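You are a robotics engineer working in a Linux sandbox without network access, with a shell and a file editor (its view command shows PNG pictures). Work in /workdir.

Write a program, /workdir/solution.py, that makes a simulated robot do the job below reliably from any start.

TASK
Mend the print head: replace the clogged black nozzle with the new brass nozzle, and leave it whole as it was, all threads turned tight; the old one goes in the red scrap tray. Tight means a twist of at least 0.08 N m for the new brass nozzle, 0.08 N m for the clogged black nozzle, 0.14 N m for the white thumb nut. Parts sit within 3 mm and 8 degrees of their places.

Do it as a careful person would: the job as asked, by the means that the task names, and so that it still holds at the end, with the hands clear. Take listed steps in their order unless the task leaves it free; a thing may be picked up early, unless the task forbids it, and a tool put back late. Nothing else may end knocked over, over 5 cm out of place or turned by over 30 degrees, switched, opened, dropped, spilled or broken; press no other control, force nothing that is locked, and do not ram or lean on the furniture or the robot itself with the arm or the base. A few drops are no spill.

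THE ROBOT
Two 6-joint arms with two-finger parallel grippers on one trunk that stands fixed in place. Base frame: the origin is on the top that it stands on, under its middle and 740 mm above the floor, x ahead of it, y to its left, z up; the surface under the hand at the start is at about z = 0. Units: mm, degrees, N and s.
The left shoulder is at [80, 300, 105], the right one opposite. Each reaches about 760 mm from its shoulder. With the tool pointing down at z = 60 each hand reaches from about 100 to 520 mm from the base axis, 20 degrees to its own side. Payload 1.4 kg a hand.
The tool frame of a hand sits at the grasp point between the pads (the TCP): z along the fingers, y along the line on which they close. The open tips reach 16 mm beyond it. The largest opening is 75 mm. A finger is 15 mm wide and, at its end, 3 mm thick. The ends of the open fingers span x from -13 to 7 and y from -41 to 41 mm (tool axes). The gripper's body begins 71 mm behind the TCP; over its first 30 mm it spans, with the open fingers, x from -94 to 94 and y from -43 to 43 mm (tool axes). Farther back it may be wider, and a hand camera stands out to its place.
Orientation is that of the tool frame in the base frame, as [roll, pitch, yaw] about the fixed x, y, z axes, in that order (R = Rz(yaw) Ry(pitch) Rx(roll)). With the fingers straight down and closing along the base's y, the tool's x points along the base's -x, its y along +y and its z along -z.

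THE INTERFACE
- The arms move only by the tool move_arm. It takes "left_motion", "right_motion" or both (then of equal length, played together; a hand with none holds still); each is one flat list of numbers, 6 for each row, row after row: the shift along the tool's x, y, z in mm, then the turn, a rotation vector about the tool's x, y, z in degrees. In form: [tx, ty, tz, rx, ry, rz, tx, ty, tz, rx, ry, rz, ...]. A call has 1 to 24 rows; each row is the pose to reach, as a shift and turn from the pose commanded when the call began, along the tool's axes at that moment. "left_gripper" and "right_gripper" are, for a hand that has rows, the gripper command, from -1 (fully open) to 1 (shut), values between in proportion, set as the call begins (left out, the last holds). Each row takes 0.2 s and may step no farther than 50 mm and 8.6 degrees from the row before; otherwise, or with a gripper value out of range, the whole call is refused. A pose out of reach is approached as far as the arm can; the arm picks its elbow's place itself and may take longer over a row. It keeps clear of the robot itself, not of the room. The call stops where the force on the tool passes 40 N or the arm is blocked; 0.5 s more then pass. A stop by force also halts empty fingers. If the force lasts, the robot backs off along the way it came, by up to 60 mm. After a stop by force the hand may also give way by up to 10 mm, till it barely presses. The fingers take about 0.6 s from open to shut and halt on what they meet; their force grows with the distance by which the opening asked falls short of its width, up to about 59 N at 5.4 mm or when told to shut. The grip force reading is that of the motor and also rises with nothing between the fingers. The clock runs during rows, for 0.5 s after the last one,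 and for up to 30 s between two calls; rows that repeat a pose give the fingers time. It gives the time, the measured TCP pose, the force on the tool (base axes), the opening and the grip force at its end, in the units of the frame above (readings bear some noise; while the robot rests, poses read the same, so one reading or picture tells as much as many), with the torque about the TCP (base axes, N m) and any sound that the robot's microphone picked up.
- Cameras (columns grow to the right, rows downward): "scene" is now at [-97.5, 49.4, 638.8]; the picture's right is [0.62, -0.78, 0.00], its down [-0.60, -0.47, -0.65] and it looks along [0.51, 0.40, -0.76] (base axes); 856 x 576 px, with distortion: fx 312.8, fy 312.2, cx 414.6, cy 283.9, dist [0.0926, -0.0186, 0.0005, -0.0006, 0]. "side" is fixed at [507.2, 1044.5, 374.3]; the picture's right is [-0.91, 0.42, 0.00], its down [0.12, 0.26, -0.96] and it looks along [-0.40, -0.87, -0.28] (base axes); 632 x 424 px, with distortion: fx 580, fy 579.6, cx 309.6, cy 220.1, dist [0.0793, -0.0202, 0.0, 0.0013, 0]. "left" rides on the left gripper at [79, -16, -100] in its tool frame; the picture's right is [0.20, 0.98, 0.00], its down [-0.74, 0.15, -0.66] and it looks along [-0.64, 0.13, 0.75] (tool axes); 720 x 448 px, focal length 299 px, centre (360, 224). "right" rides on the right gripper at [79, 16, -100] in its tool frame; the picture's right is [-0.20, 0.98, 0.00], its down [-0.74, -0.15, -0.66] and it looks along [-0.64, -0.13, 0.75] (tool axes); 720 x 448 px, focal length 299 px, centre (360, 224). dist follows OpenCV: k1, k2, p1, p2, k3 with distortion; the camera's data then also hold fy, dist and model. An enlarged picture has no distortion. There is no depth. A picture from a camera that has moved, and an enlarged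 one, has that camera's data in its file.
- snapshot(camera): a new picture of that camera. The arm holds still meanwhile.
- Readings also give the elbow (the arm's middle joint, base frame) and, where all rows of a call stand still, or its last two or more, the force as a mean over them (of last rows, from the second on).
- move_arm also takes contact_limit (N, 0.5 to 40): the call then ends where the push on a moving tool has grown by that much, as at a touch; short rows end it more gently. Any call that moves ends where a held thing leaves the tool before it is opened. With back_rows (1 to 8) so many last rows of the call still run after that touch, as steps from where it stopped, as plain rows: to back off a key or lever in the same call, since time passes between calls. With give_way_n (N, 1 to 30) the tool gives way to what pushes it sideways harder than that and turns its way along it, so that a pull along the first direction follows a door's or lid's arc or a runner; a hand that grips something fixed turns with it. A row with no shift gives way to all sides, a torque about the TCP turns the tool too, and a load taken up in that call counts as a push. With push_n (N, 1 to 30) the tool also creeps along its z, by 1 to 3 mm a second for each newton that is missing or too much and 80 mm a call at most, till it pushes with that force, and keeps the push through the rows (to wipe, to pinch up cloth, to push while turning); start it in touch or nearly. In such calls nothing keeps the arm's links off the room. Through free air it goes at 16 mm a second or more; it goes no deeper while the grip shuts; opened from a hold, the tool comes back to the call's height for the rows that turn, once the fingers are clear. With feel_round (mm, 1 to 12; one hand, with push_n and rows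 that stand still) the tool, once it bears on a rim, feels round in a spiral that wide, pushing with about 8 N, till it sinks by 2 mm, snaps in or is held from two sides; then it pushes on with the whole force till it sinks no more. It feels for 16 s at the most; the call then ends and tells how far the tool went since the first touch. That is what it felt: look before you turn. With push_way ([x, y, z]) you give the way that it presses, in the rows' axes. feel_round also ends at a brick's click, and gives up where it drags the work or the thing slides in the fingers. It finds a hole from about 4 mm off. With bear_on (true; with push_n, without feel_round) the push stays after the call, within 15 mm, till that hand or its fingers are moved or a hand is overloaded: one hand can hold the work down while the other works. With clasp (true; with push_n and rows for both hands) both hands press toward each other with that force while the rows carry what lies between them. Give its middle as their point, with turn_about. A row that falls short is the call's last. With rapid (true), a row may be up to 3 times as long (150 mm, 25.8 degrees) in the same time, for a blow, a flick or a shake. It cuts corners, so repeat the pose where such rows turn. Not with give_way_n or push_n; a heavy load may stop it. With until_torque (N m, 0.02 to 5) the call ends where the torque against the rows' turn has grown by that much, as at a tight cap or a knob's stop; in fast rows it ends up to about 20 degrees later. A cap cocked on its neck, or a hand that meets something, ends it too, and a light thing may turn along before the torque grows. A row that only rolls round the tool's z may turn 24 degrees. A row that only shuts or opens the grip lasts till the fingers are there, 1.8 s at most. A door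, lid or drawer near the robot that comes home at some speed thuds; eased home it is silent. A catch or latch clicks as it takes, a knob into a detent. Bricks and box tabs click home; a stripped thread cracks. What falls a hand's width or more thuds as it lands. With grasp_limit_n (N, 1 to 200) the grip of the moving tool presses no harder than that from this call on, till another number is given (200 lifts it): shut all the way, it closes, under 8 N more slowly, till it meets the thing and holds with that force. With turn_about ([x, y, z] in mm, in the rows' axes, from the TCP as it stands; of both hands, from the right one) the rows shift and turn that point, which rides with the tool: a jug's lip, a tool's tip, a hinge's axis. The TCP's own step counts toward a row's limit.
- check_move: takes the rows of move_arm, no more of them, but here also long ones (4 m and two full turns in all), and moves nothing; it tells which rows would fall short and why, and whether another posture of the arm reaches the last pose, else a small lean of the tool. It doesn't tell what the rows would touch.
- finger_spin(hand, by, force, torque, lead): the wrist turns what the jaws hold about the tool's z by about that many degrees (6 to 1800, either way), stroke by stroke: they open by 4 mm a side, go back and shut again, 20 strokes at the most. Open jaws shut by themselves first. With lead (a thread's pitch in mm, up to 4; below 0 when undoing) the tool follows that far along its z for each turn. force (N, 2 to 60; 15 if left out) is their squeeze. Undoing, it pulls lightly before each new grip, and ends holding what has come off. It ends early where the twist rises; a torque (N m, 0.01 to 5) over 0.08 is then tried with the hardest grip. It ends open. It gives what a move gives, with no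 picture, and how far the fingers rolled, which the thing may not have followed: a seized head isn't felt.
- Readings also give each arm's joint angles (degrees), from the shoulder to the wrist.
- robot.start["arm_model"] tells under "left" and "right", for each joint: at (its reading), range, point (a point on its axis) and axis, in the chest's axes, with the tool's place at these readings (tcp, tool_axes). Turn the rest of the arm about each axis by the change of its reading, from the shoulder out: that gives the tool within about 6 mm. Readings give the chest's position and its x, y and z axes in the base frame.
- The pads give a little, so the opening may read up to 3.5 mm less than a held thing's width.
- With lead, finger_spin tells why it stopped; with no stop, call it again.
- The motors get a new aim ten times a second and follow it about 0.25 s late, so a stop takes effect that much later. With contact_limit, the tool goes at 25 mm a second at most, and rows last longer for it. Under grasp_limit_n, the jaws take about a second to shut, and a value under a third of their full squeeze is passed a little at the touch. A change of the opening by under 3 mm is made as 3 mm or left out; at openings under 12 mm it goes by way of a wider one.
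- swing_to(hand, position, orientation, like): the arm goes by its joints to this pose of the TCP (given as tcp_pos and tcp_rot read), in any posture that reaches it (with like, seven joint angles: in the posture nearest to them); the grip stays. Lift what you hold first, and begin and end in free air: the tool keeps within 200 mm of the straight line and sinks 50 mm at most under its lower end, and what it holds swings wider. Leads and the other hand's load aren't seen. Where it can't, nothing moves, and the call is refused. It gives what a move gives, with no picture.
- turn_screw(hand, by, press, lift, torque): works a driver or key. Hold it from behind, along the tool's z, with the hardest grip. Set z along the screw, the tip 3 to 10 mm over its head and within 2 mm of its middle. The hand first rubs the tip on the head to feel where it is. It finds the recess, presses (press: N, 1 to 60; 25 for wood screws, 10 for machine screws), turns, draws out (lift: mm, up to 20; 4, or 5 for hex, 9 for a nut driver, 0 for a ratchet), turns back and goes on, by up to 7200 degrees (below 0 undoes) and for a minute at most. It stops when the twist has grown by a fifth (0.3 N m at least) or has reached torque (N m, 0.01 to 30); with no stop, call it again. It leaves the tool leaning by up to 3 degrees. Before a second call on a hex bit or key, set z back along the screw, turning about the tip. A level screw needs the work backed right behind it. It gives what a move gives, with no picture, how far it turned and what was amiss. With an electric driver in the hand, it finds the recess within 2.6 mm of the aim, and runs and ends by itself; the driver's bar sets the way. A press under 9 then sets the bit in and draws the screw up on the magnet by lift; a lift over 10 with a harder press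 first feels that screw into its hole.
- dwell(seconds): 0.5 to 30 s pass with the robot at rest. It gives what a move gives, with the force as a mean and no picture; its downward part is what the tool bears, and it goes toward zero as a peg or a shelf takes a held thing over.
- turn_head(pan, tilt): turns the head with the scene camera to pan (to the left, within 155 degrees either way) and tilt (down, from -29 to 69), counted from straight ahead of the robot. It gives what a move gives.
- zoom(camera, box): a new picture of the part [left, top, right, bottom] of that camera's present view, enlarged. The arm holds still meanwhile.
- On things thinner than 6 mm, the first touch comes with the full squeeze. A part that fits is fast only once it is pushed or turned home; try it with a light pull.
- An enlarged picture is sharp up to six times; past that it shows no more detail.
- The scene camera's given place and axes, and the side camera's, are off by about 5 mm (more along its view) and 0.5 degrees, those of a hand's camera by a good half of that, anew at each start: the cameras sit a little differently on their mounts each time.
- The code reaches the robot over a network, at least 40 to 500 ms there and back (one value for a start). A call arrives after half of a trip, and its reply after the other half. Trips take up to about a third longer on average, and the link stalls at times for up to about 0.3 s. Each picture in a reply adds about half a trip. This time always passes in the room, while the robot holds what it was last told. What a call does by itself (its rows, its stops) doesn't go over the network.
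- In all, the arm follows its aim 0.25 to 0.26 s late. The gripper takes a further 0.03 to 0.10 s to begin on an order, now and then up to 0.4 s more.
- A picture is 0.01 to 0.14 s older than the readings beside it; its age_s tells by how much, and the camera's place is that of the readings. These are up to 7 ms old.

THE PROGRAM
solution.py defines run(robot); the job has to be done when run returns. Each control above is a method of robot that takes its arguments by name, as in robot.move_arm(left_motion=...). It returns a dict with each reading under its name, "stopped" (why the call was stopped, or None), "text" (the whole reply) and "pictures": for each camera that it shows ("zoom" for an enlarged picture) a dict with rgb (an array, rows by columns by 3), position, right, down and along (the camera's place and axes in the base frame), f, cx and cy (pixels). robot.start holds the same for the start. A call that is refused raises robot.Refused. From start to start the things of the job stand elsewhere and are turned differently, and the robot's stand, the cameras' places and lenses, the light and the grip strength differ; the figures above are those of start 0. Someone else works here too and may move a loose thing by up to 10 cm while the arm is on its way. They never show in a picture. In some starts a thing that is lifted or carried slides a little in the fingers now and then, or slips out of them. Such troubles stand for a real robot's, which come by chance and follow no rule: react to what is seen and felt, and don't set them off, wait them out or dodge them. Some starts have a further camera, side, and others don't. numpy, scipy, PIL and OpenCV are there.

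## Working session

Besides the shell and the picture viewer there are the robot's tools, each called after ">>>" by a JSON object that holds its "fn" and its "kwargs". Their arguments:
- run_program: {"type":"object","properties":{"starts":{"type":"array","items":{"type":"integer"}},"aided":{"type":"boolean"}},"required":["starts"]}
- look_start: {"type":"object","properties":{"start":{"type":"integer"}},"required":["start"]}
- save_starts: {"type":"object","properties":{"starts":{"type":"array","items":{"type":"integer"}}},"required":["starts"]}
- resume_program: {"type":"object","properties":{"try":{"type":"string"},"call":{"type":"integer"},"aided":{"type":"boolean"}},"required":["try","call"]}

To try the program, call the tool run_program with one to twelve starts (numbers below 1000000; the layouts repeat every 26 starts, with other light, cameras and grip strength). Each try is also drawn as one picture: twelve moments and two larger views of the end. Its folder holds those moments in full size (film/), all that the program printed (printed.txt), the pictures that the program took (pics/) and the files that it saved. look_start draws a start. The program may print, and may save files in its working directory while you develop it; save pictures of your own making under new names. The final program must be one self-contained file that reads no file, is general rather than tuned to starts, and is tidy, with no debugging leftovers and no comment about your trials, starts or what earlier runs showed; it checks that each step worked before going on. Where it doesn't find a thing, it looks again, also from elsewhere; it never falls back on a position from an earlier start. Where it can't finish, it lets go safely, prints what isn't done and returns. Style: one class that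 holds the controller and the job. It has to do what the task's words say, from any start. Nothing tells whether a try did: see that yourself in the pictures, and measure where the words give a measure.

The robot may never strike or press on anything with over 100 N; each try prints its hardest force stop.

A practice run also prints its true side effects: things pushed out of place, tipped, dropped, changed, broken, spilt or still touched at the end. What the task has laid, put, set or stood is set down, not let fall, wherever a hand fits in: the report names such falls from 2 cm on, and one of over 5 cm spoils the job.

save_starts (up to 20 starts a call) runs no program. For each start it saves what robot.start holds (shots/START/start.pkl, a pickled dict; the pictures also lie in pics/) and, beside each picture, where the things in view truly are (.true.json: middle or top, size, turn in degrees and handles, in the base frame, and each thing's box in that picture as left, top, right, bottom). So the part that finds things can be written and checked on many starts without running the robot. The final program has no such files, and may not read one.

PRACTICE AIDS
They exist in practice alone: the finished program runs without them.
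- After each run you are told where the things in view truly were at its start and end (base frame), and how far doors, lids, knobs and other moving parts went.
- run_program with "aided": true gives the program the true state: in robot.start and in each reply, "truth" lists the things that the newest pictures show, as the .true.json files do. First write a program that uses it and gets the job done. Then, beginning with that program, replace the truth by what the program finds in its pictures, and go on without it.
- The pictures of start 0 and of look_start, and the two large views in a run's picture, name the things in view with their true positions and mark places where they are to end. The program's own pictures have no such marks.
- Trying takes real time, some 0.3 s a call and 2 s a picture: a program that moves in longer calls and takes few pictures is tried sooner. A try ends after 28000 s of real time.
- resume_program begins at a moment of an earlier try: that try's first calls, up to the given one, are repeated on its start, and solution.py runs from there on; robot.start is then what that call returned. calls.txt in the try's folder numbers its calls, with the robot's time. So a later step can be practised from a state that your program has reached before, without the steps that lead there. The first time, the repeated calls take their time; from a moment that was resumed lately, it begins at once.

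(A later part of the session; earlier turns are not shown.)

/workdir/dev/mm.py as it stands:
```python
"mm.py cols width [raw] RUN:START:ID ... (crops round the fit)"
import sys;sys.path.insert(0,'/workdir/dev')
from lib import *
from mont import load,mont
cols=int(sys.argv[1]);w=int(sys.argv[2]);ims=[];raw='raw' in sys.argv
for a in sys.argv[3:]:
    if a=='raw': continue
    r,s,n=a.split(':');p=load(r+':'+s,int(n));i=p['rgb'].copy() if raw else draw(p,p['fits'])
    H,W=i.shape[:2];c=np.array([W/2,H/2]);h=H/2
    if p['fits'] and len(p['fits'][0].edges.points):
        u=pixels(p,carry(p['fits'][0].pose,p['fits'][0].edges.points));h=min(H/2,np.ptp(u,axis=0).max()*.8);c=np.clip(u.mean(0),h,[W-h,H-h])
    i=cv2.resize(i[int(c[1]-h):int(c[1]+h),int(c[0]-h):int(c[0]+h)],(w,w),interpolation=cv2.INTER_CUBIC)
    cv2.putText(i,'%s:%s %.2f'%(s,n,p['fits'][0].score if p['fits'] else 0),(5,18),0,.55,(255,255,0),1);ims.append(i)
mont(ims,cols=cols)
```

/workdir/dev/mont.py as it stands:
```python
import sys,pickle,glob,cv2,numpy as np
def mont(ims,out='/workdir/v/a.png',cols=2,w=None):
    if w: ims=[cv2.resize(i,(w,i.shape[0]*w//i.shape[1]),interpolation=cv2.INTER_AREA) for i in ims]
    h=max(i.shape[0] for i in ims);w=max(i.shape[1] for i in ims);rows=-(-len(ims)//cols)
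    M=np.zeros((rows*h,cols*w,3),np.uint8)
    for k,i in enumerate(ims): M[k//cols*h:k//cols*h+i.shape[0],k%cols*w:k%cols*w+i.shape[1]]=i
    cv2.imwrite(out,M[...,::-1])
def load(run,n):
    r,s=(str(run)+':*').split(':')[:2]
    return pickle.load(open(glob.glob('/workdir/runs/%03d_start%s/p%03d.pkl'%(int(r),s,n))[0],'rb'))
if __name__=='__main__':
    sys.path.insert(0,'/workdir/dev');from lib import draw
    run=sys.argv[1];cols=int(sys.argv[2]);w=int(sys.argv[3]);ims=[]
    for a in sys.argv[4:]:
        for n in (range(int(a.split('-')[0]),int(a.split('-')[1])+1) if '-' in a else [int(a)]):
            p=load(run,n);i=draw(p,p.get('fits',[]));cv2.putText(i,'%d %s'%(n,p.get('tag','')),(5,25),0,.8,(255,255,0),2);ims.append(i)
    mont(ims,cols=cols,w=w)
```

View /workdir/v/raw.png

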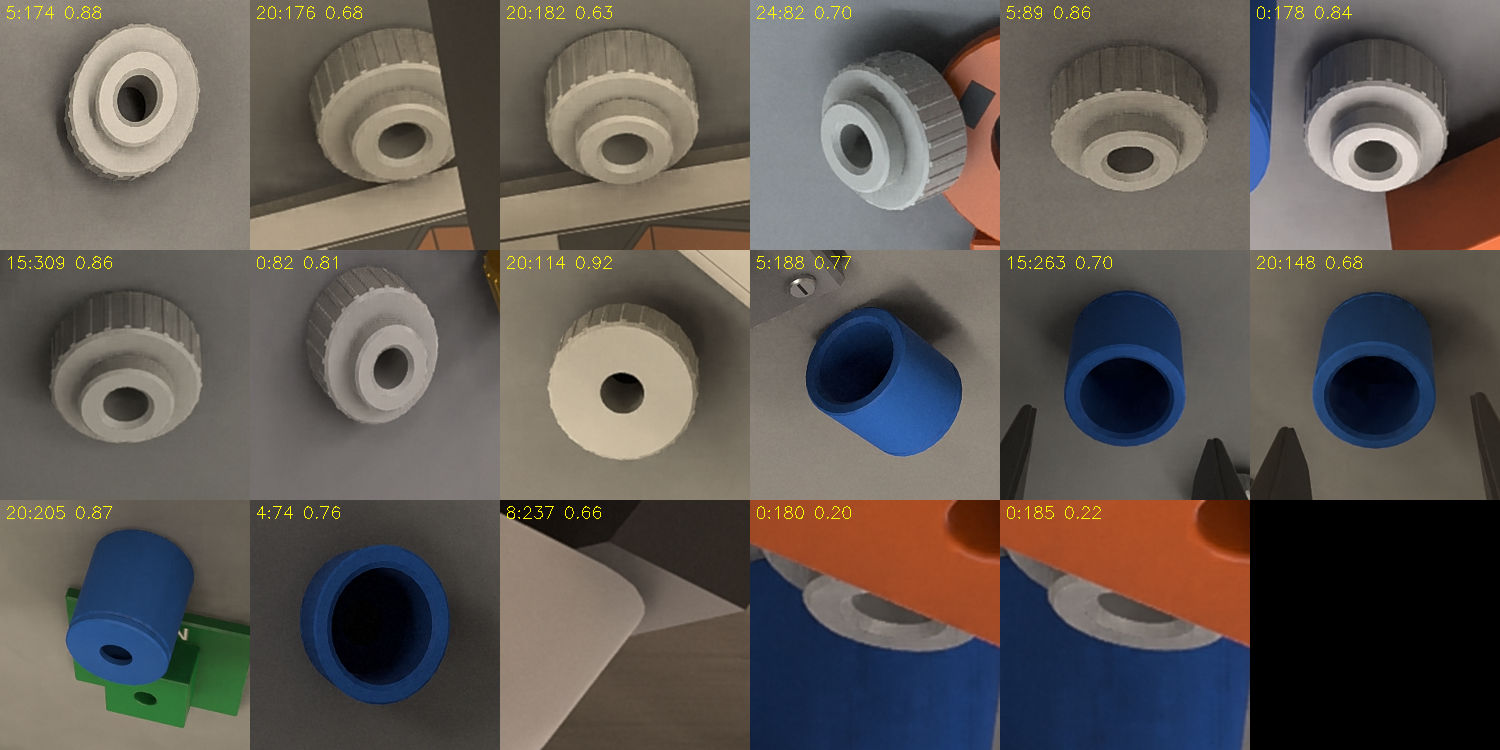

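View /workdir/v/a.png

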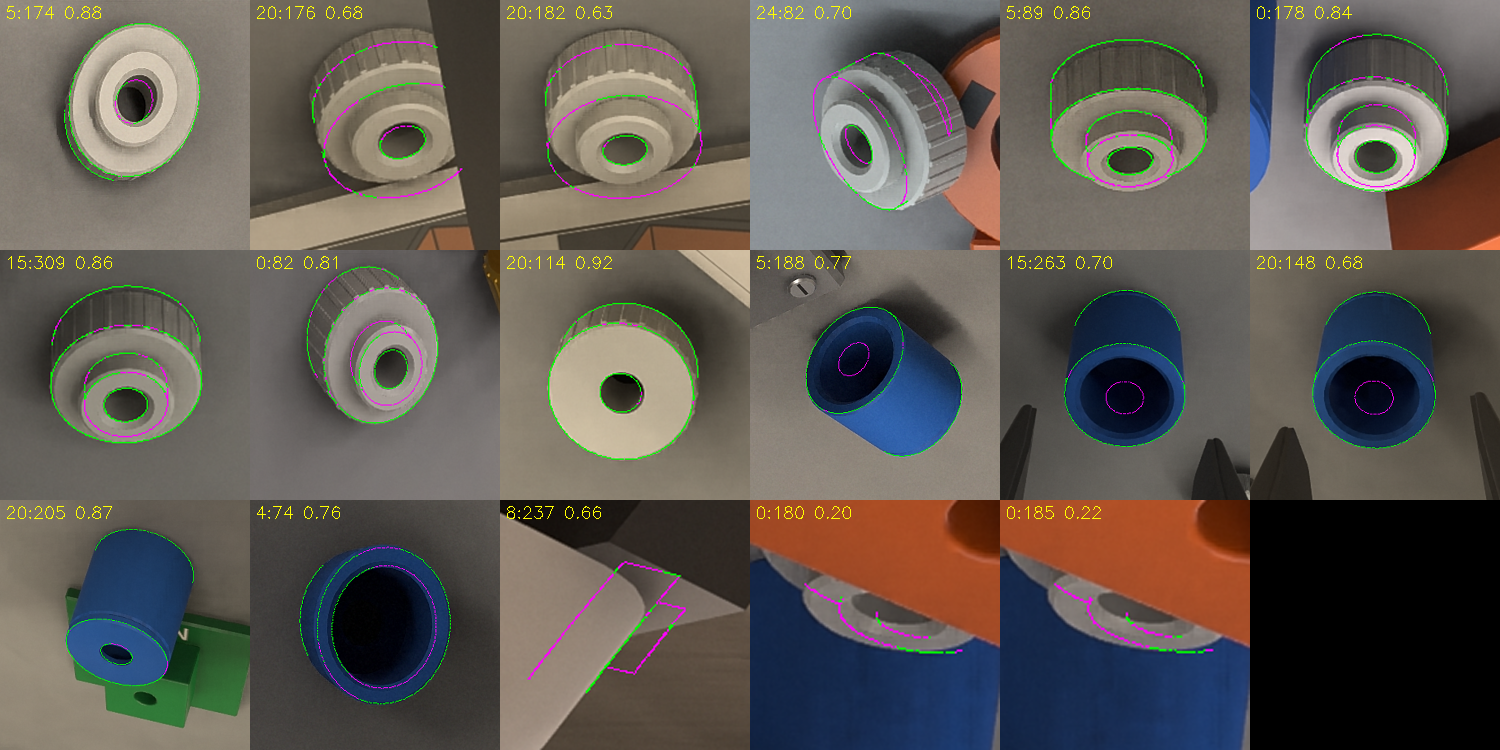

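```bash
cd /workdir; dev/sd 036 | cut -c1-900
```

```text
## 036_start0
 fan duct:  P {71:0.76 t13/13} P !!#181@71:0.76 there is no room to grip fan duct {71:0.76 t13/13} {72:0.76 t13/13} P !!#185@72:0.76 there is no room to grip fan duct {72:0.76 t13/13} {73:0.76 t13/13} P !!#188@73:0.76 there is no room to grip fan duct {73:0.76 t13/13} {74:0.76 t13/13} P !!#191@74:0.76 there is no room to grip fan duct {74:0.76 t13/13}
 thumb nut:  P {82:0.81 t180/46} P LAY P {98:0.80 t0/0} OK
 heater sock:  P.. {108:0.67 t90/90} P LAY P !!#351@125:0.35 heater sock does not come down on place meant for it {none  ([308.0, 228.0, 14.0], 0)} {128:0.84 t0/0} OK
 fan duct:  P LAY P {144:0.75 t180/180} P LAY P LAY P {168:0.71 t14/13} OK
 thumb nut:  P {178:0.84 t180/180} P !!#514@180:0.20 thumb nut is no longer where it was {180:0.20 t180/180}. {183:0.87 t180/180} P !!#527@185:0.22 thumb nut is no longer where it was {185:0.22 t180/180}. {188:0.87 t180/180} P LAY !!#556@196:0.51 thumb nut does not come down on place meant for it {none  ([242.0, 134.0, 25.0], 114)} LAY P {210:0.78 t0/0} OK
 heater sock:  P {216:0.85 t90/90} P !!#630@222:0.74 fingers do not get round heater sock {222:0.74 t90/90} {223:0.86 t90/90} P LAY P [STOP#674  the held thing left the tool; the comma] {241:0.82 t0/0} OK
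## 036_start4
 fan duct:  P [STOP#191  the held thing left the tool; the comma] !!#191@67:0.67 fan duct slipped out of fingers
 thumb nut:  P !!#195@68:0.00 thumb nut is no longer where it was
 heater sock:  P {74:0.76 t180/179} P [STOP#228  the held thing left the tool; the comma] LAY P LAY P !!#292@97:0.36 heater sock does not come down on place meant for it {none  ([230.0, 154.0, 14.0], 0)} {100:0.82 t0/0} OK
 fan duct:  P !!#308@101:0.12 fan duct is no longer where it was
 thumb nut:  P !!#313@102:0.00 thumb nut is no longer where it was
 heater sock:  P {108:0.90 t0/0} P {116:0.85 t0/0} OK
## 036_start5
 fan duct:  P {75:0.90 t13/13} P {83:0.78 t14/13} OK
 thumb nut:  P {89:0.86 t180/180} P LAY P {104:0.80 t0/0} OK
 heater sock:  P [STOP#291  the held thing left the tool; the comma] {111:0.79 t180/171} P [STOP#312  the held thing left the tool; the comma] LAY P LAY P [STOP#357  the held thing left the tool; the comma] !!#371@134:0.32 heater sock does not come down on place meant for it {none  ([367.0, -257.0, 14.0], 1)} {137:0.80 t0/0} OK
 fan duct:  P {143:0.85 t180/180} P LAY P {161:0.78 t14/13} OK
 thumb nut:  P. {174:0.88 t0/180} P {182:0.45 t0/177} OK
 heater sock:  P [STOP#520  the held thing left the tool; the comma] {188:0.77 t90/0} P [STOP#539  the held thing left the tool; the comma] LAY !!#543@193:0.23 something lies where heater sock is to be set down {none  ([369.0, -252.0, 14.0], 0)} LAY P [STOP#569  the held thing left the tool; the comma] LAY P [STOP#596  the held thing left the tool; the comma] LAY P !!#636@222:0.39 heater sock does not come down on place meant for it {none  ([369.0, -252.0, 14.0], 0)} {225:0.85 t0/0} OK
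## 036_start8
 fan duct:  P..... {92:0.84 t180/180} P LAY P LAY P LAY P {126:0.78 t13/13} OK
 thumb nut:  P {136:0.86 t180/180} P LAY P {158:0.83 t0/0} OK
 heater sock:  P {164:0.85 t90/90} P LAY P [STOP#468  the held thing left the tool; the comma] !!#483@181:0.35 heater sock does not come down on place meant for it {none  ([372.0, -259.0, 14.0], 1)} !!#496@183:0.34 heater sock does not come down on place meant for it {none  ([371.0, -255.0, 14.0], 1)} {186:0.77 t0/0} OK
 fan duct:  P. {194:0.88 t13/13} P {203:0.78 t14/13} OK
 thumb nut:  P {213:0.64 t90/90} P LAY !!#608@221:0.69 thumb nut does not come down on place meant for it {none  ([282.0, -477.0, 21.0], 37)} LAY P LAY. P !!#647@237:0.66 there is no room to grip thumb nut {237:0.66 t90/45}. {247:0.72 t147/45} P !!#670@248:0.08 thumb nut is no longer where it was {248:0.08 t147/45}... {272:0.67 t69/45} P !!#699@272:0.67 there is no room to grip thumb nut {272:0.67 t69/45}
 heater sock:  P. {280:0.74 t90/90} P LAY P LAY !!#766@291:0.42 something lies where heater sock is to be set down {none  ([293.0, -470.0, 54.0], 95)} LAY P [STOP#792  the held thing left the tool; the comma] LAY !!#807@303:0.40 heater sock does not come down on place meant for it {none  ([371.0, -252.0, 14.0], 0)} LAY P [STOP#827  the held thing left the tool; the comma] {313:0.81 t0/0} OK
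## 036_start15
 fan duct:  P {79:0.81 t180/180} P LAY P LAY P LAY P [STOP#304  the held thing left the tool; the comma] !!#304@118:0.67 fan duct slipped out of fingers {118:0.67 t14/13} {119:0.87 t13/13} P {126:0.78 t14/13} OK
 thumb nut:  P {134:0.84 t180/180} P LAY. P !!#396@154:0.29 thumb nut is no longer where it was {154:0.29 t90/90}.... {174:0.61 t90/90} P !!#433@175:0.12 thumb nut is no longer where it was {175:0.12 t90/90}. {185:0.68 t135/90} P !!#442@185:0.68 there is no room to grip thumb nut {185:0.68 t135/90}... {197:0.73 t90/90} P LAY P LAY P {229:0.74 t0/0} OK
 heater sock:  P [STOP#578  the held thing left the tool; the comma] {238:0.81 t180/180} P LAY P !!#623@250:0.18 heater sock is not seen in fingers {none  ([299.0, 180.0, 54.0], 90)} LAY P [STOP#646  the held thing left the tool; the comma] !!#660@260:0.28 heater sock does not come down on place meant for it {none  ([301.0, 186.0, 14.0], 179)} {263:0.70 t0/180} OK
 fan duct:  P. {274:0.82 t24/13} P {284:0.72 t14/13} OK
 thumb nut:  P... {309:0.86 t180/0} P LAY P LAY P {335:0.78 t0/0} OK
 heater sock:  P {341:0.90 t0/0} P !!#898@348:0.35 heater sock does not come down on place meant for it {none  ([301.0, 188.0, 14.0], 0)} [STOP#899  the held thing left the tool; the comma] {351:0.80 t0/0} OK
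## 036_start16
 fan duct:  P {71:0.83 t13/13} P {80:0.75 t14/13} OK
 thumb nut:  P... {102:0.80 t90/90} P !!#256@103:0.31 thumb nut is no longer where it was {103:0.31 t90/90}..... {137:0.73 t90/90} P !!#312@138:0.14 thumb nut is no longer where it was {138:0.14 t90/90} {139:0.60 t90/90} P !!#319@140:0.08 thumb nut is no longer where it was {140:0.08 t90/90}...... {160:0.69 t90/90} P !!#357@161:0.12 thumb nut is no longer where it was {161:0.12 t90/90}
 heater sock:  P !!#363@162:0.02 heater sock is no longer where it was
 fan duct:  P {168:0.85 t13/13} P {178:0.76 t14/13} OK
 thumb nut:  P !!#414@179:0.10 thumb nut is no longer where it was
 heater sock:  P !!#420@180:0.01 heater sock is no longer where it was
## 036_start20
 fan duct:  P {72:0.86 t5/3} P LAY P {88:0.77 t14/13} OK
 thumb nut:  P... {114:0.92 t0/0} P {123:0.78 t0/0} OK
 heater sock:  P {129:0.63 t90/90} P [STOP#341  the held thing left the tool; the comma] LAY [STOP#348  the arm was blocked (hand on something ] P !!#382@145:0.32 heater sock does not come down on place meant for it {none  ([377.0, -261.0, 14.0], 178)} {148:0.68 t0/180} OK
 fan duct:  P. {155:0.84 t13/13} P {163:0.74 t14/13} OK
 thumb nut:  P. {176:0.68 t0/180} P !!#477@180:0.34 thumb nut is no longer where it was {180:0.34 t0/180} {182:0.63 t0/180} P LAY P {199:0.44 t0/180} OK
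 heater sock:  P {205:0.87 t0/180} P {216:0.82 t0/180} OK
## 036_start24
 fan duct:  P [STOP#191  the held thing left the tool; the comma] !!#191@74:0.72 fan duct slipped out of fingers
 thumb nut:  P {82:0.70 t40/142} P !!#210@82:0.70 there is no room to grip thumb nut {82:0.70 t40/142} {84:0.71 t40/142} P !!#221@85:0.00 thumb nut is no longer where it was {85:0.00 t40/142}. {93:0.66 t90/142} P !!#236@93:0.66 no free way for arm is found {93:0.66 t90/142}... [STOP#261  the force on the tool passed its limit ]. [STOP#263  the arm was blocked; the commanded pose].......................... !!#292@107:0.19 thumb nut is not found {107:0.19 t90/142}
 heater sock:  P !!#294@107:0.19 arm was stopped on its way
 fan duct:  P !!#297@107:0.19 arm was stopped on its way
 thumb nut:  !!#298@107:0.19 thumb nut
 heater sock:  P !!#301@107:0.19 arm was stopped on its way
```

```bash
cd /workdir; dev/lg 036_start24 | awk '/^#23[6-9] /,/^#267 /' | grep -v "pic " | cut -c1-420; dev/lg 036_start20 | awk '/^#344 /,/^#351 /' | cut -c1-420
```

```text
#236 455s/469 1r {'gripper': 0.04} -> p [-67.7 -9.7 141.9] z [0.2 -0.1] j6 -112 F [-2.7 1.4 -1 ] Tz -0.01 w 36.0 0.2
!! drop Mishap('no free way for the arm is found')
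 CMP thumb nut est [-381 64 11] tilt 90 up [-1 0 0] true [321.0, 119.0, 12.0] 142
>> recover thumb nut
#237 470s/502 1r {'gripper': -1.0} -> p [-68 -9.5 141.7] z [0.4 0 ] j6 -112 F [-2.5 1.3 -0.9] Tz 0.0 w 74.8 0.1
>> locate thumb nut
>> spot thumb nut
>> look_at 140.0
#243 490s/531 24r -> p [-411.1 210.8 393.8] z [-39.7 -17.2] j6 -38 F [0.8 -1.5 -3.8] Tz -0.05 w 74.8 0.0
#244 495s/533 20r -> p [-558.6 454.9 138.4] z [-11.4 -0.1] j6 18 F [9.3 3.4 -4.9] Tz -0.06 w 74.8 0.1
>> spot thumb nut
>> spot thumb nut 15.0
>> look_at 140.0
>> look_at 140.0
#258 539s/613 24r -> p [-484 306.6 612.1] z [-55.3 -1.4] j6 15 F [-1.2 2 -5.8] Tz 0.06 w 74.8 0.2
#259 544s/616 24r -> p [-78.2 15.3 486.7] z [28.9 -48.3] j6 59 F [1 -0.3 -2 ] Tz -0.03 w 74.8 0.0
#260 550s/619 24r -> p [155.9 380.5 302.1] z [35.7 8.1] j6 91 F [0.8 -0.1 2.5] Tz -0.02 w 74.8 0.0
#261 553s/621 12r -> p [147.6 419.4 255.6] z [30.3 -1.8] j6 92 F [4.1 -1.5 4.6] Tz 0.07 w 74.8 0.1 the left forearm leant on something, up to 23 N stopped in row 7 (left hand): the force on the tool passed its limit at 43 N (the readings are from after the stop); the commanded pose is now the measured one
>> look_at 140.0 2.07
#262 564s/640 24r -> p [-44.4 192.8 568.9] z [54.6 -17.2] j6 75 F [0.4 0 -0.2] Tz -0.02 w 74.8 0.1 left hand out of reach, approached as far as the arm can: row 18 (row 18: the arm can't take that pose from this posture; short by 5.0 mm and 1.0 degrees) the left forearm leant on something, up to 6 N
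#263 567s/643 24r -> p [-72.3 170.1 552.1] z [49.2 -29.3] j6 63 F [3.3 -6.6 2.1] Tz -0.02 w 74.8 0.1 the left forearm leant on something, up to 76 N hardest press of base, trunk or arm so far: 67 N stopped in row 10 (left hand): the arm was blocked; the commanded pose is now the measured one
>> look_at 140.0 -1.08
#264 577s/662 24r -> p [-96.2 147.4 548.7] z [43.1 -37.6] j6 59 F [0.8 0.5 -4.9] Tz 0.06 w 74.8 0.0 left hand out of reach, approached as far as the arm can: row 4 (row 4: the arm can't take that pose from this posture; short by 14.0 mm and 4.0 degrees) the left forearm leant on something, up to 21 N hardest press of base, trunk or arm so far: 67 N
#265 581s/665 24r -> p [-245.8 59.7 655 ] z [-3.4 -54.4] j6 -8 F [-1 0.2 -1 ] Tz 0.09 w 74.8 0.1 left hand out of reach, approached as far as the arm can: row 15 (row 15: the arm is stretched; short by 7.0 mm and 1.0 degrees) hardest press of base, trunk or arm so far: 67 N
>> spot thumb nut
>> spot thumb nut 15.0
>> look_at 140.0 0.49
#268 588s/677 24r -> p [-447.6 157.6 674.4] z [-37.4 -36.6] j6 -7 F [3.1 0.1 1.7] Tz 0.0 w 74.8 0.0 left hand out of reach, approached as far as the arm can: row 12 (row 12: the arm would meet the robot's body; short by 48.0 mm and 8.0 degrees) hardest press of base, trunk or arm so far: 67 N
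>> look_at 140.0
#269 590s/678 24r -> p [-448.1 157.8 675.1] z [-37.4 -36.5] j6 -7 F [3.9 -0.1 3.8] Tz -0.04 w 74.8 0.1 left hand out of reach, approached as far as the arm can: row 1 (row 1: the arm would meet the robot's body; short by 14.0 mm and 2.0 degrees) hardest press of base, trunk or arm so far: 67 N
>> look_at 140.0
#270 591s/679 24r -> p [-448.1 157.9 675.2] z [-37.4 -36.5] j6 -7 F [3.6 -0.3 4 ] Tz -0.06 w 74.8 0.1 left hand out of reach, approached as far as the arm can: row 1 (row 1: the arm would meet the robot's body; short by 15.0 mm and 2.0 degrees) hardest press of base, trunk or arm so far: 67 N
>> look_at 140.0
#271 592s/681 24r -> p [-448.1 157.9 675.2] z [-37.4 -36.5] j6 -7 F [3.5 0.4 3.6] Tz -0.01 w 74.8 0.0 left hand out of reach, approached as far as the arm can: row 1 (row 1: the arm would meet the robot's body; short by 12.0 mm and 2.0 degrees) hardest press of base, trunk or arm so far: 67 N
>> look_at 140.0
#272 593s/682 24r -> p [-448.2 157.9 675.2] z [-37.3 -36.5] j6 -7 F [3 0.4 3.5] Tz -0.05 w 74.8 0.0 left hand out of reach, approached as far as the arm can: row 1 (row 1: the arm would meet the robot's body; short by 12.0 mm and 2.0 degrees) hardest press of base, trunk or arm so far: 67 N
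>> look_at 140.0
#273 594s/683 24r -> p [-448.2 157.9 675.3] z [-37.3 -36.5] j6 -7 F [3 0.2 4.3] Tz -0.06 w 74.8 0.0 left hand out of reach, approached as far as the arm can: row 1 (row 1: the arm would meet the robot's body; short by 9.0 mm and 1.0 degrees) hardest press of base, trunk or arm so far: 67 N
>> look_at 140.0
#274 595s/684 24r -> p [-448.2 157.9 675.3] z [-37.3 -36.5] j6 -7 F [3 0.3 2.5] Tz -0.05 w 74.8 0.1 left hand out of reach, approached as far as the arm can: row 1 (row 1: the arm would meet the robot's body; short by 13.0 mm and 2.0 degrees) hardest press of base, trunk or arm so far: 67 N
>> look_at 140.0
#275 597s/685 24r -> p [-448.2 157.9 675.3] z [-37.3 -36.5] j6 -7 F [2.6 1.1 2.1] Tz -0.06 w 74.8 0.0 left hand out of reach, approached as far as the arm can: row 1 (row 1: the arm would meet the robot's body; short by 14.0 mm and 2.0 degrees) hardest press of base, trunk or arm so far: 67 N
>> look_at 140.0
#276 598s/686 24r -> p [-448.3 158 675.3] z [-37.3 -36.5] j6 -7 F [3.8 -0.5 2.9] Tz -0.08 w 74.8 0.1 left hand out of reach, approached as far as the arm can: row 1 (row 1: the arm would meet the robot's body; short by 13.0 mm and 2.0 degrees) hardest press of base, trunk or arm so far: 67 N
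>> look_at 140.0 4.43
#277 599s/688 24r -> p [-448.3 158 675.3] z [-37.3 -36.5] j6 -7 F [3.8 0.9 2 ] Tz -0.08 w 74.5 0.0 left hand out of reach, approached as far as the arm can: row 1 (row 1: the arm would meet the robot's body; short by 14.0 mm and 2.0 degrees) hardest press of base, trunk or arm so far: 67 N
>> look_at 140.0 -1.53
#278 600s/690 24r -> p [-448.3 158 675.3] z [-37.4 -36.5] j6 -7 F [2.6 0.9 2.2] Tz -0.11 w 74.5 0.0 left hand out of reach, approached as far as the arm can: row 1 (row 1: the arm would meet the robot's body; short by 14.0 mm and 2.0 degrees) hardest press of base, trunk or arm so far: 67 N
>> look_at 140.0 -1.26
#279 602s/692 24r -> p [-448.3 158 675.4] z [-37.4 -36.5] j6 -7 F [3 1.6 1.2] Tz -0.09 w 74.5 0.0 left hand out of reach, approached as far as the arm can: row 1 (row 1: the arm would meet the robot's body; short by 12.0 mm and 2.0 degrees) hardest press of base, trunk or arm so far: 67 N
>> look_at 140.0 -1.57
#280 603s/694 24r -> p [-448.3 158 675.4] z [-37.4 -36.5] j6 -7 F [2.4 0.7 2 ] Tz -0.07 w 74.5 0.0 left hand out of reach, approached as far as the arm can: row 1 (row 1: the arm would meet the robot's body; short by 13.0 mm and 2.0 degrees) hardest press of base, trunk or arm so far: 67 N
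>> look_at 140.0 3.91
#281 604s/695 24r -> p [-448.3 158 675.4] z [-37.4 -36.5] j6 -7 F [2.1 0.5 2.1] Tz -0.06 w 74.5 0.0 left hand out of reach, approached as far as the arm can: row 1 (row 1: the arm would meet the robot's body; short by 11.0 mm and 2.0 degrees) hardest press of base, trunk or arm so far: 67 N
>> look_at 140.0 3.92
#282 605s/696 24r -> p [-448.3 158 675.4] z [-37.4 -36.5] j6 -7 F [2.9 1.2 1.3] Tz -0.05 w 74.5 0.1 left hand out of reach, approached as far as the arm can: row 1 (row 1: the arm would meet the robot's body; short by 13.0 mm and 2.0 degrees) hardest press of base, trunk or arm so far: 67 N
>> look_at 140.0 3.47
#283 607s/699 24r -> p [-448.3 158 675.4] z [-37.4 -36.5] j6 -7 F [2.5 0.8 2 ] Tz -0.09 w 74.5 0.0 left hand out of reach, approached as far as the arm can: row 1 (row 1: the arm would meet the robot's body; short by 13.0 mm and 2.0 degrees) hardest press of base, trunk or arm so far: 67 N
>> look_at 140.0 -1.25
#284 608s/701 24r -> p [-448.4 158.1 675.4] z [-37.4 -36.5] j6 -7 F [2.6 1 0.7] Tz -0.05 w 74.5 0.0 left hand out of reach, approached as far as the arm can: row 1 (row 1: the arm would meet the robot's body; short by 13.0 mm and 2.0 degrees) hardest press of base, trunk or arm so far: 67 N
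>> look_at 140.0 1.29
#285 610s/702 24r -> p [-448.4 158.1 675.4] z [-37.4 -36.5] j6 -7 F [2.6 0.2 0.7] Tz -0.05 w 74.8 0.1 left hand out of reach, approached as far as the arm can: row 1 (row 1: the arm would meet the robot's body; short by 14.0 mm and 4.0 degrees) hardest press of base, trunk or arm so far: 67 N
>> look_at 140.0 -4.67
#286 611s/703 24r -> p [-448.4 158.1 675.4] z [-37.4 -36.5] j6 -7 F [2.4 0.8 1.6] Tz -0.09 w 74.8 0.1 left hand out of reach, approached as far as the arm can: row 1 (row 1: the arm would meet the robot's body; short by 13.0 mm and 3.0 degrees) hardest press of base, trunk or arm so far: 67 N
>> look_at 140.0 -4.4
#287 612s/704 24r -> p [-448.4 158.1 675.4] z [-37.4 -36.5] j6 -7 F [2.6 1.8 1.1] Tz -0.04 w 74.8 0.1 left hand out of reach, approached as far as the arm can: row 1 (row 1: the arm would meet the robot's body; short by 14.0 mm and 4.0 degrees) hardest press of base, trunk or arm so far: 67 N
>> look_at 140.0 -4.71
#288 613s/706 24r -> p [-448.4 158.1 675.5] z [-37.4 -36.5] j6 -7 F [3.1 1.5 1.5] Tz -0.07 w 74.8 0.0 left hand out of reach, approached as far as the arm can: row 1 (row 1: the arm would meet the robot's body; short by 13.0 mm and 4.0 degrees) hardest press of base, trunk or arm so far: 67 N
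>> look_at 140.0 0.77
#289 614s/707 24r -> p [-448.4 158.1 675.5] z [-37.4 -36.5] j6 -7 F [3.2 1.4 0.7] Tz -0.07 w 74.8 0.0 left hand out of reach, approached as far as the arm can: row 1 (row 1: the arm would meet the robot's body; short by 12.0 mm and 4.0 degrees) hardest press of base, trunk or arm so far: 67 N
>> look_at 140.0 0.78
#290 616s/708 24r -> p [-448.4 158.1 675.5] z [-37.4 -36.5] j6 -7 F [3.4 1.1 1.2] Tz -0.06 w 74.8 0.0 left hand out of reach, approached as far as the arm can: row 1 (row 1: the arm would meet the robot's body; short by 17.0 mm and 5.0 degrees) hardest press of base, trunk or arm so far: 67 N
>> look_at 140.0 0.32
#291 617s/709 24r -> p [-448.4 158.1 675.5] z [-37.4 -36.5] j6 -7 F [3.6 0.8 0.9] Tz -0.04 w 74.8 0.1 left hand out of reach, approached as far as the arm can: row 1 (row 1: the arm would meet the robot's body; short by 18.0 mm and 5.0 degrees) hardest press of base, trunk or arm so far: 67 N
>> look_at 140.0 -4.39
#292 618s/710 24r -> p [-448.4 158.1 675.5] z [-37.4 -36.4] j6 -7 F [2.5 0.9 0.5] Tz -0.03 w 74.8 0.0 left hand out of reach, approached as far as the arm can: row 1 (row 1: the arm would meet the robot's body; short by 12.0 mm and 3.0 degrees) hardest press of base, trunk or arm so far: 67 N
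!! recover Mishap('the thumb nut is not found')
!! drop Mishap('the thumb nut is not found')
 CMP thumb nut est [-381 64 11] tilt 90 up [-1 0 0] true [321.0, 119.0, 12.0] 142
==== DROP heater sock
>> fetch heater sock
>> pick_up heater sock
#293 621s/713 1r {'gripper': -0.12} -> p [-453.3 160.5 675.8] z [-38.3 -35.6] j6 -7 F [0.1 2.1 -6 ] Tz 0.1 w 41.5 0.0 hardest press of base, trunk or arm so far: 67 N
#294 623s/714 24r -> p [-458.5 157.9 670.3] z [-38.7 -35.8] j6 -6 F [0.2 3.1 -0.3] Tz -0.09 w 41.2 0.1 left hand out of reach, approached as far as the arm can: row 1 (row 1: the arm would meet the robot's body; short by 3.0 mm and 0.0 degrees) hardest press of base, trunk or arm so far: 67 N
!! setup Mishap('the arm was stopped on its way')
#295 624s/714 1r {'gripper': -0.42} -> p [-455.8 154.9 668.8] z [-38.3 -36.6] j6 -6 F [2.1 4 -6.1] Tz -0.07 w 52.8 0.1 hardest press of base, trunk or arm so far: 67 N
==== DROP fan duct
>> fetch fan duct
>> pick_up fan duct
#296 625s/715 1r {'gripper': -0.28} -> p [-457.1 155.8 669.2] z [-38.5 -36.2] j6 -6 F [0.2 2.1 -0.5] Tz 0.01 w 47.6 0.1 hardest press of base, trunk or arm so far: 67 N
#297 626s/716 24r -> p [-457.1 155.8 669.2] z [-38.5 -36.2] j6 -6 F [0.5 2.1 -1.5] Tz 0.01 w 47.6 0.1 left hand out of reach, approached as far as the arm can: row 1 (row 1: the arm would meet the robot's body; short by 16.0 mm and 3.0 degrees) hardest press of base, trunk or arm so far: 67 N
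!! setup Mishap('the arm was stopped on its way')
#298 628s/717 1r {'gripper': -0.59} -> p [-453.9 153.1 667.3] z [-37.8 -37.2] j6 -6 F [6.7 -0.1 2.7] Tz -0.25 w 59.2 0.0 hardest press of base, trunk or arm so far: 67 N
==== DROP thumb nut
>> fetch thumb nut
!! setup KeyError('thumb nut')
#299 629s/717 1r {'gripper': -0.9} -> p [-451.7 149.9 665.6] z [-37.1 -38.2] j6 -7 F [6.5 0 -5.5] Tz -0.33 w 70.5 0.1 hardest press of base, trunk or arm so far: 67 N
==== DROP heater sock
>> fetch heater sock
>> pick_up heater sock
#300 631s/719 1r {'gripper': -0.12} -> p [-460.5 157.4 666.3] z [-39 -35.8] j6 -6 F [0.3 -0.4 5.1] Tz 0.05 w 41.8 0.1 hardest press of base, trunk or arm so far: 67 N
#301 632s/720 24r -> p [-460.5 157.4 666.3] z [-39 -35.8] j6 -6 F [-0.7 -0.9 4.5] Tz 0.06 w 41.8 0.0 left hand out of reach, approached as far as the arm can: row 1 (row 1: the arm would meet the robot's body; short by 16.0 mm and 2.0 degrees) hardest press of base, trunk or arm so far: 67 N
!! setup Mishap('the arm was stopped on its way')
#302 634s/721 1r {'gripper': -0.43} -> p [-457.5 154.4 665.4] z [-38.4 -36.6] j6 -6 F [5.8 0.1 -7.4] Tz -0.2 w 53.4 0.1 hardest press of base, trunk or arm so far: 67 N
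>> withdraw
#344 712s/787 24r -> p [60.4 107.3 73.1] z [28.7 -2 ] j6 61 F [-2.3 -1.7 0 ] Tz -0.02 w 23.7 5.7
#345 715s/789 8r -> p [-11.4 123.7 61.2] z [39.2 -9.6] j6 67 F [0.1 -1.2 2 ] Tz -0.04 w 23.7 5.5
 pic 135 bare n 68 top [0.14 0.03]
 pic 136 see_held score 0.26 n 485 moved [0 -0.1 -1.3 0.8 0.4 0 ] rel [-1.6 119.8 -35.1 1.3 -0.5]
#348 718s/794 2r -> p [-10.7 120.9 46.9] z [39.5 -10.3] j6 68 F [1 0.8 -2.6] Tz -0.03 w 23.7 5.8 the right forearm leant on something, up to 10 N stopped in row 2 (right hand): the arm was blocked (hand on something outside); the commanded pose is now the measured one
#349 721s/797 11r {'contact_limit': 10} -> p [-11.2 119.2 33.3] z [39.5 -10.6] j6 68 F [0.4 -0.8 2.8] Tz 0.01 w 23.7 6.4 the right forearm leant on something, up to 9 N
#350 722s/799 2r {'contact_limit': 10} -> p [-10.8 118.8 31.1] z [39.4 -10.6] j6 67 F [-0.5 -0.8 3.6] Tz -0.02 w 23.7 6.0 the right forearm leant on something, up to 6 N
#351 724s/800 2r {'contact_limit': 10} -> p [-11.4 119.1 29.3] z [39.4 -10.6] j6 67 F [0.8 1.4 7.9] Tz -0.24 w 23.7 5.7 the right forearm leant on something, up to 17 N
```

```bash
cd /workdir; dev/lg 036_start16 | awk '/==== DROP thumb nut/,/^#358 /' | grep -E "pic .*(spot|see_loose)|CMP|!!" | awk '$5>0.55 || /see_loose/ || /CMP/ || /!!/' | cut -c1-160 | head -40; cat runs/036_start24/printed.txt | tail -15 | cut -c1-400
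```

```text
 pic 81 see_loose score 0.71 n 744 surprise [0.7 0.2 -0.9 0.2 -0.1 0 ]
 pic 82 see_loose score 0.70 n 746 surprise [-0.3 0.2 -0.9 0.1 -0.2 0 ]
 pic 83 see_loose score 0.69 n 746 surprise [-0.2 0.1 -0.4 0.1 0 0 ]
 pic 84 see_loose score 0.70 n 781 surprise [0.1 -1.1 -0.4 -0.5 -0.6 0 ]
 pic 102 spot score 0.80 n 581 at [160.9 -453.3 11.7]
 CMP thumb nut est [-139 536 11] tilt 90 up [-1 0 -0] true [486.0, 471.0, 11.0] 90
 pic 103 see_loose score 0.31 n 739 surprise [-16.2 -20.5 -10.9 -6.2 1.5 -3 ]
!! drop Mishap('the thumb nut is no longer where it was')
 CMP thumb nut est [-139 536 11] tilt 90 up [-1 0 -0] true [486.0, 471.0, 11.0] 90
 pic 137 spot score 0.73 n 522 at [-207.4 -349.5 12.2]
 CMP thumb nut est [199 726 11] tilt 90 up [-1 0 0] true [486.0, 471.0, 11.0] 90
 pic 138 see_loose score 0.14 n 498 surprise [-10.1 -15.2 18.6 -22.7 -2.2 -2.3]
!! drop Mishap('the thumb nut is no longer where it was')
 CMP thumb nut est [199 726 11] tilt 90 up [-1 0 0] true [486.0, 471.0, 11.0] 90
 pic 139 spot score 0.60 n 505 at [-57.1 -547.2 10.8]
 CMP thumb nut est [-47 756 11] tilt 90 up [-1 0 0] true [486.0, 471.0, 11.0] 90
 pic 140 see_loose score 0.08 n 745 surprise [-8.2 -15.2 10.3 -8.6 -1.6 -2 ]
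!! drop Mishap('the thumb nut is no longer where it was')
 CMP thumb nut est [-47 756 11] tilt 90 up [-1 0 0] true [486.0, 471.0, 11.0] 90
 pic 157 spot score 0.56 n 693 at [-121.4 -245.9 9 ]
 pic 160 spot score 0.69 n 576 at [259.7 -671.1 11.3]
 CMP thumb nut est [-360 622 11] tilt 90 up [-1 0 -0] true [486.0, 471.0, 11.0] 90
 pic 161 see_loose score 0.12 n 818 surprise [6.2 -0.2 5.2 1.2 -0.4 0.7]
!! drop Mishap('the thumb nut is no longer where it was')
 CMP thumb nut est [-360 622 11] tilt 90 up [-1 0 -0] true [486.0, 471.0, 11.0] 90
 pic 162 see_loose score 0.02 n 437 surprise [-20.3 -26.7 15.5 -4.3 0.9 -1.3]
!! setup Mishap('the heater sock is no longer where it was')
 pic 163 see_loose score 0.75 n 837 surprise [0.5 -0.9 1.3 -0.3 0.4 0.1]
 pic 164 see_loose score 0.72 n 834 surprise [-1.1 -0.2 -0.2 0.1 0.3 -0.2]
 pic 165 see_loose score 0.73 n 836 surprise [-0.2 -0.3 0 0 0.2 0 ]
 pic 166 see_loose score 0.70 n 859 surprise [-0.2 0.5 0.1 0.1 0.1 0 ]
 pic 168 spot score 0.85 n 867 at [139 110.6 9.6]
 CMP fan duct est [277 129 5] tilt 13 up [0.23 0 0.97] true [280.0, 130.0, 5.0] 13
 pic 169 see_loose score 0.74 n 833 surprise [1.3 -0.6 -0.8 0.5 1.2 0.4]
 pic 170 see_loose score 0.74 n 836 surprise [-1.2 0.9 -0.3 0.3 1.1 -0.4]
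 pic 171 see_loose score 0.73 n 836 surprise [-0.4 -0.3 0 0.3 1 -0.1]
 pic 172 see_loose score 0.70 n 835 surprise [0 0.3 0.4 0.1 0.9 0.1]
 pic 173 see_loose score 0.70 n 835 surprise [0 0 0.3 0 0.8 0 ]
 pic 174 see_loose score 0.70 n 835 surprise [-0.1 -0.1 0.3 0.1 0.9 0 ]
 pic 178 see_loose score 0.76 n 833 surprise [0.3 -0.4 0.3 0.1 -0.1 0 ]
setup fan duct the fan duct slipped out of the fingers
LOST thumb nut
setup heater sock the arm was stopped on its way
setup fan duct the arm was stopped on its way
setup thumb nut 'thumb nut'
setup heater sock the arm was stopped on its way
```

```bash
cd /workdir; python3 dev/mm.py 7 200 036:16:102 036:16:137 036:16:139 036:16:160 036:15:153 036:15:174 036:15:185 036:15:197 036:8:213 036:8:247 036:8:272 036:24:93 036:24:84 036:16:157; dev/lg 036_start16 | awk '/==== DROP thumb nut/,/pic 102/' | grep -E "pic .*spot|>> (look|spot)|dwell" | cut -c1-200 | head -40
```

```text
#227 449s/480 dwell {'seconds': 2} -> p [-100.2 79.4 109.5] z [3.6 23.1] j6 87 F [1.9 0.1 1.3] Tz -0.01 w 60.1 0.0
>> spot thumb nut
 pic 86 spot score 0.26 n 510 at [177.5 -224.4 12.1]
 pic 87 spot score 0.32 n 652 at [-100.7 83.6 11.1]
 pic 88 spot score 0.00 n 0 at [-390.9 -105.6 9 ]
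 pic 89 spot score 0.00 n 0 at [-91.3 -225.1 8.8]
>> look_at 140.0
>> spot thumb nut
 pic 90 spot score 0.00 n 0 at [8.3 -576.7 8.9]
 pic 91 spot score 0.34 n 698 at [-99.5 84.2 11.1]
 pic 92 spot score 0.52 n 284 at [-109.5 171 11 ]
 pic 93 spot score 0.00 n 0 at [76.6 -617.9 8.9]
 pic 94 spot score 0.02 n 618 at [-127.8 -38.4 10.6]
>> spot thumb nut 15.0
 pic 95 spot score 0.00 n 0 at [12.7 -591.1 10.8]
 pic 96 spot score 0.24 n 856 at [-98.1 85.6 11.3]
 pic 97 spot score 0.32 n 424 at [-108.9 164 11.3]
 pic 98 spot score 0.00 n 0 at [80 -634.2 10.2]
 pic 99 spot score 0.03 n 701 at [-66.4 -37.8 12.2]
>> look_at 140.0
>> look_at 140.0
>> spot thumb nut
 pic 100 spot score 0.11 n 627 at [27.1 -490.2 9.3]
 pic 101 spot score 0.03 n 894 at [37.4 -196.3 10.6]
 pic 102 spot score 0.80 n 581 at [160.9 -453.3 11.7]
```

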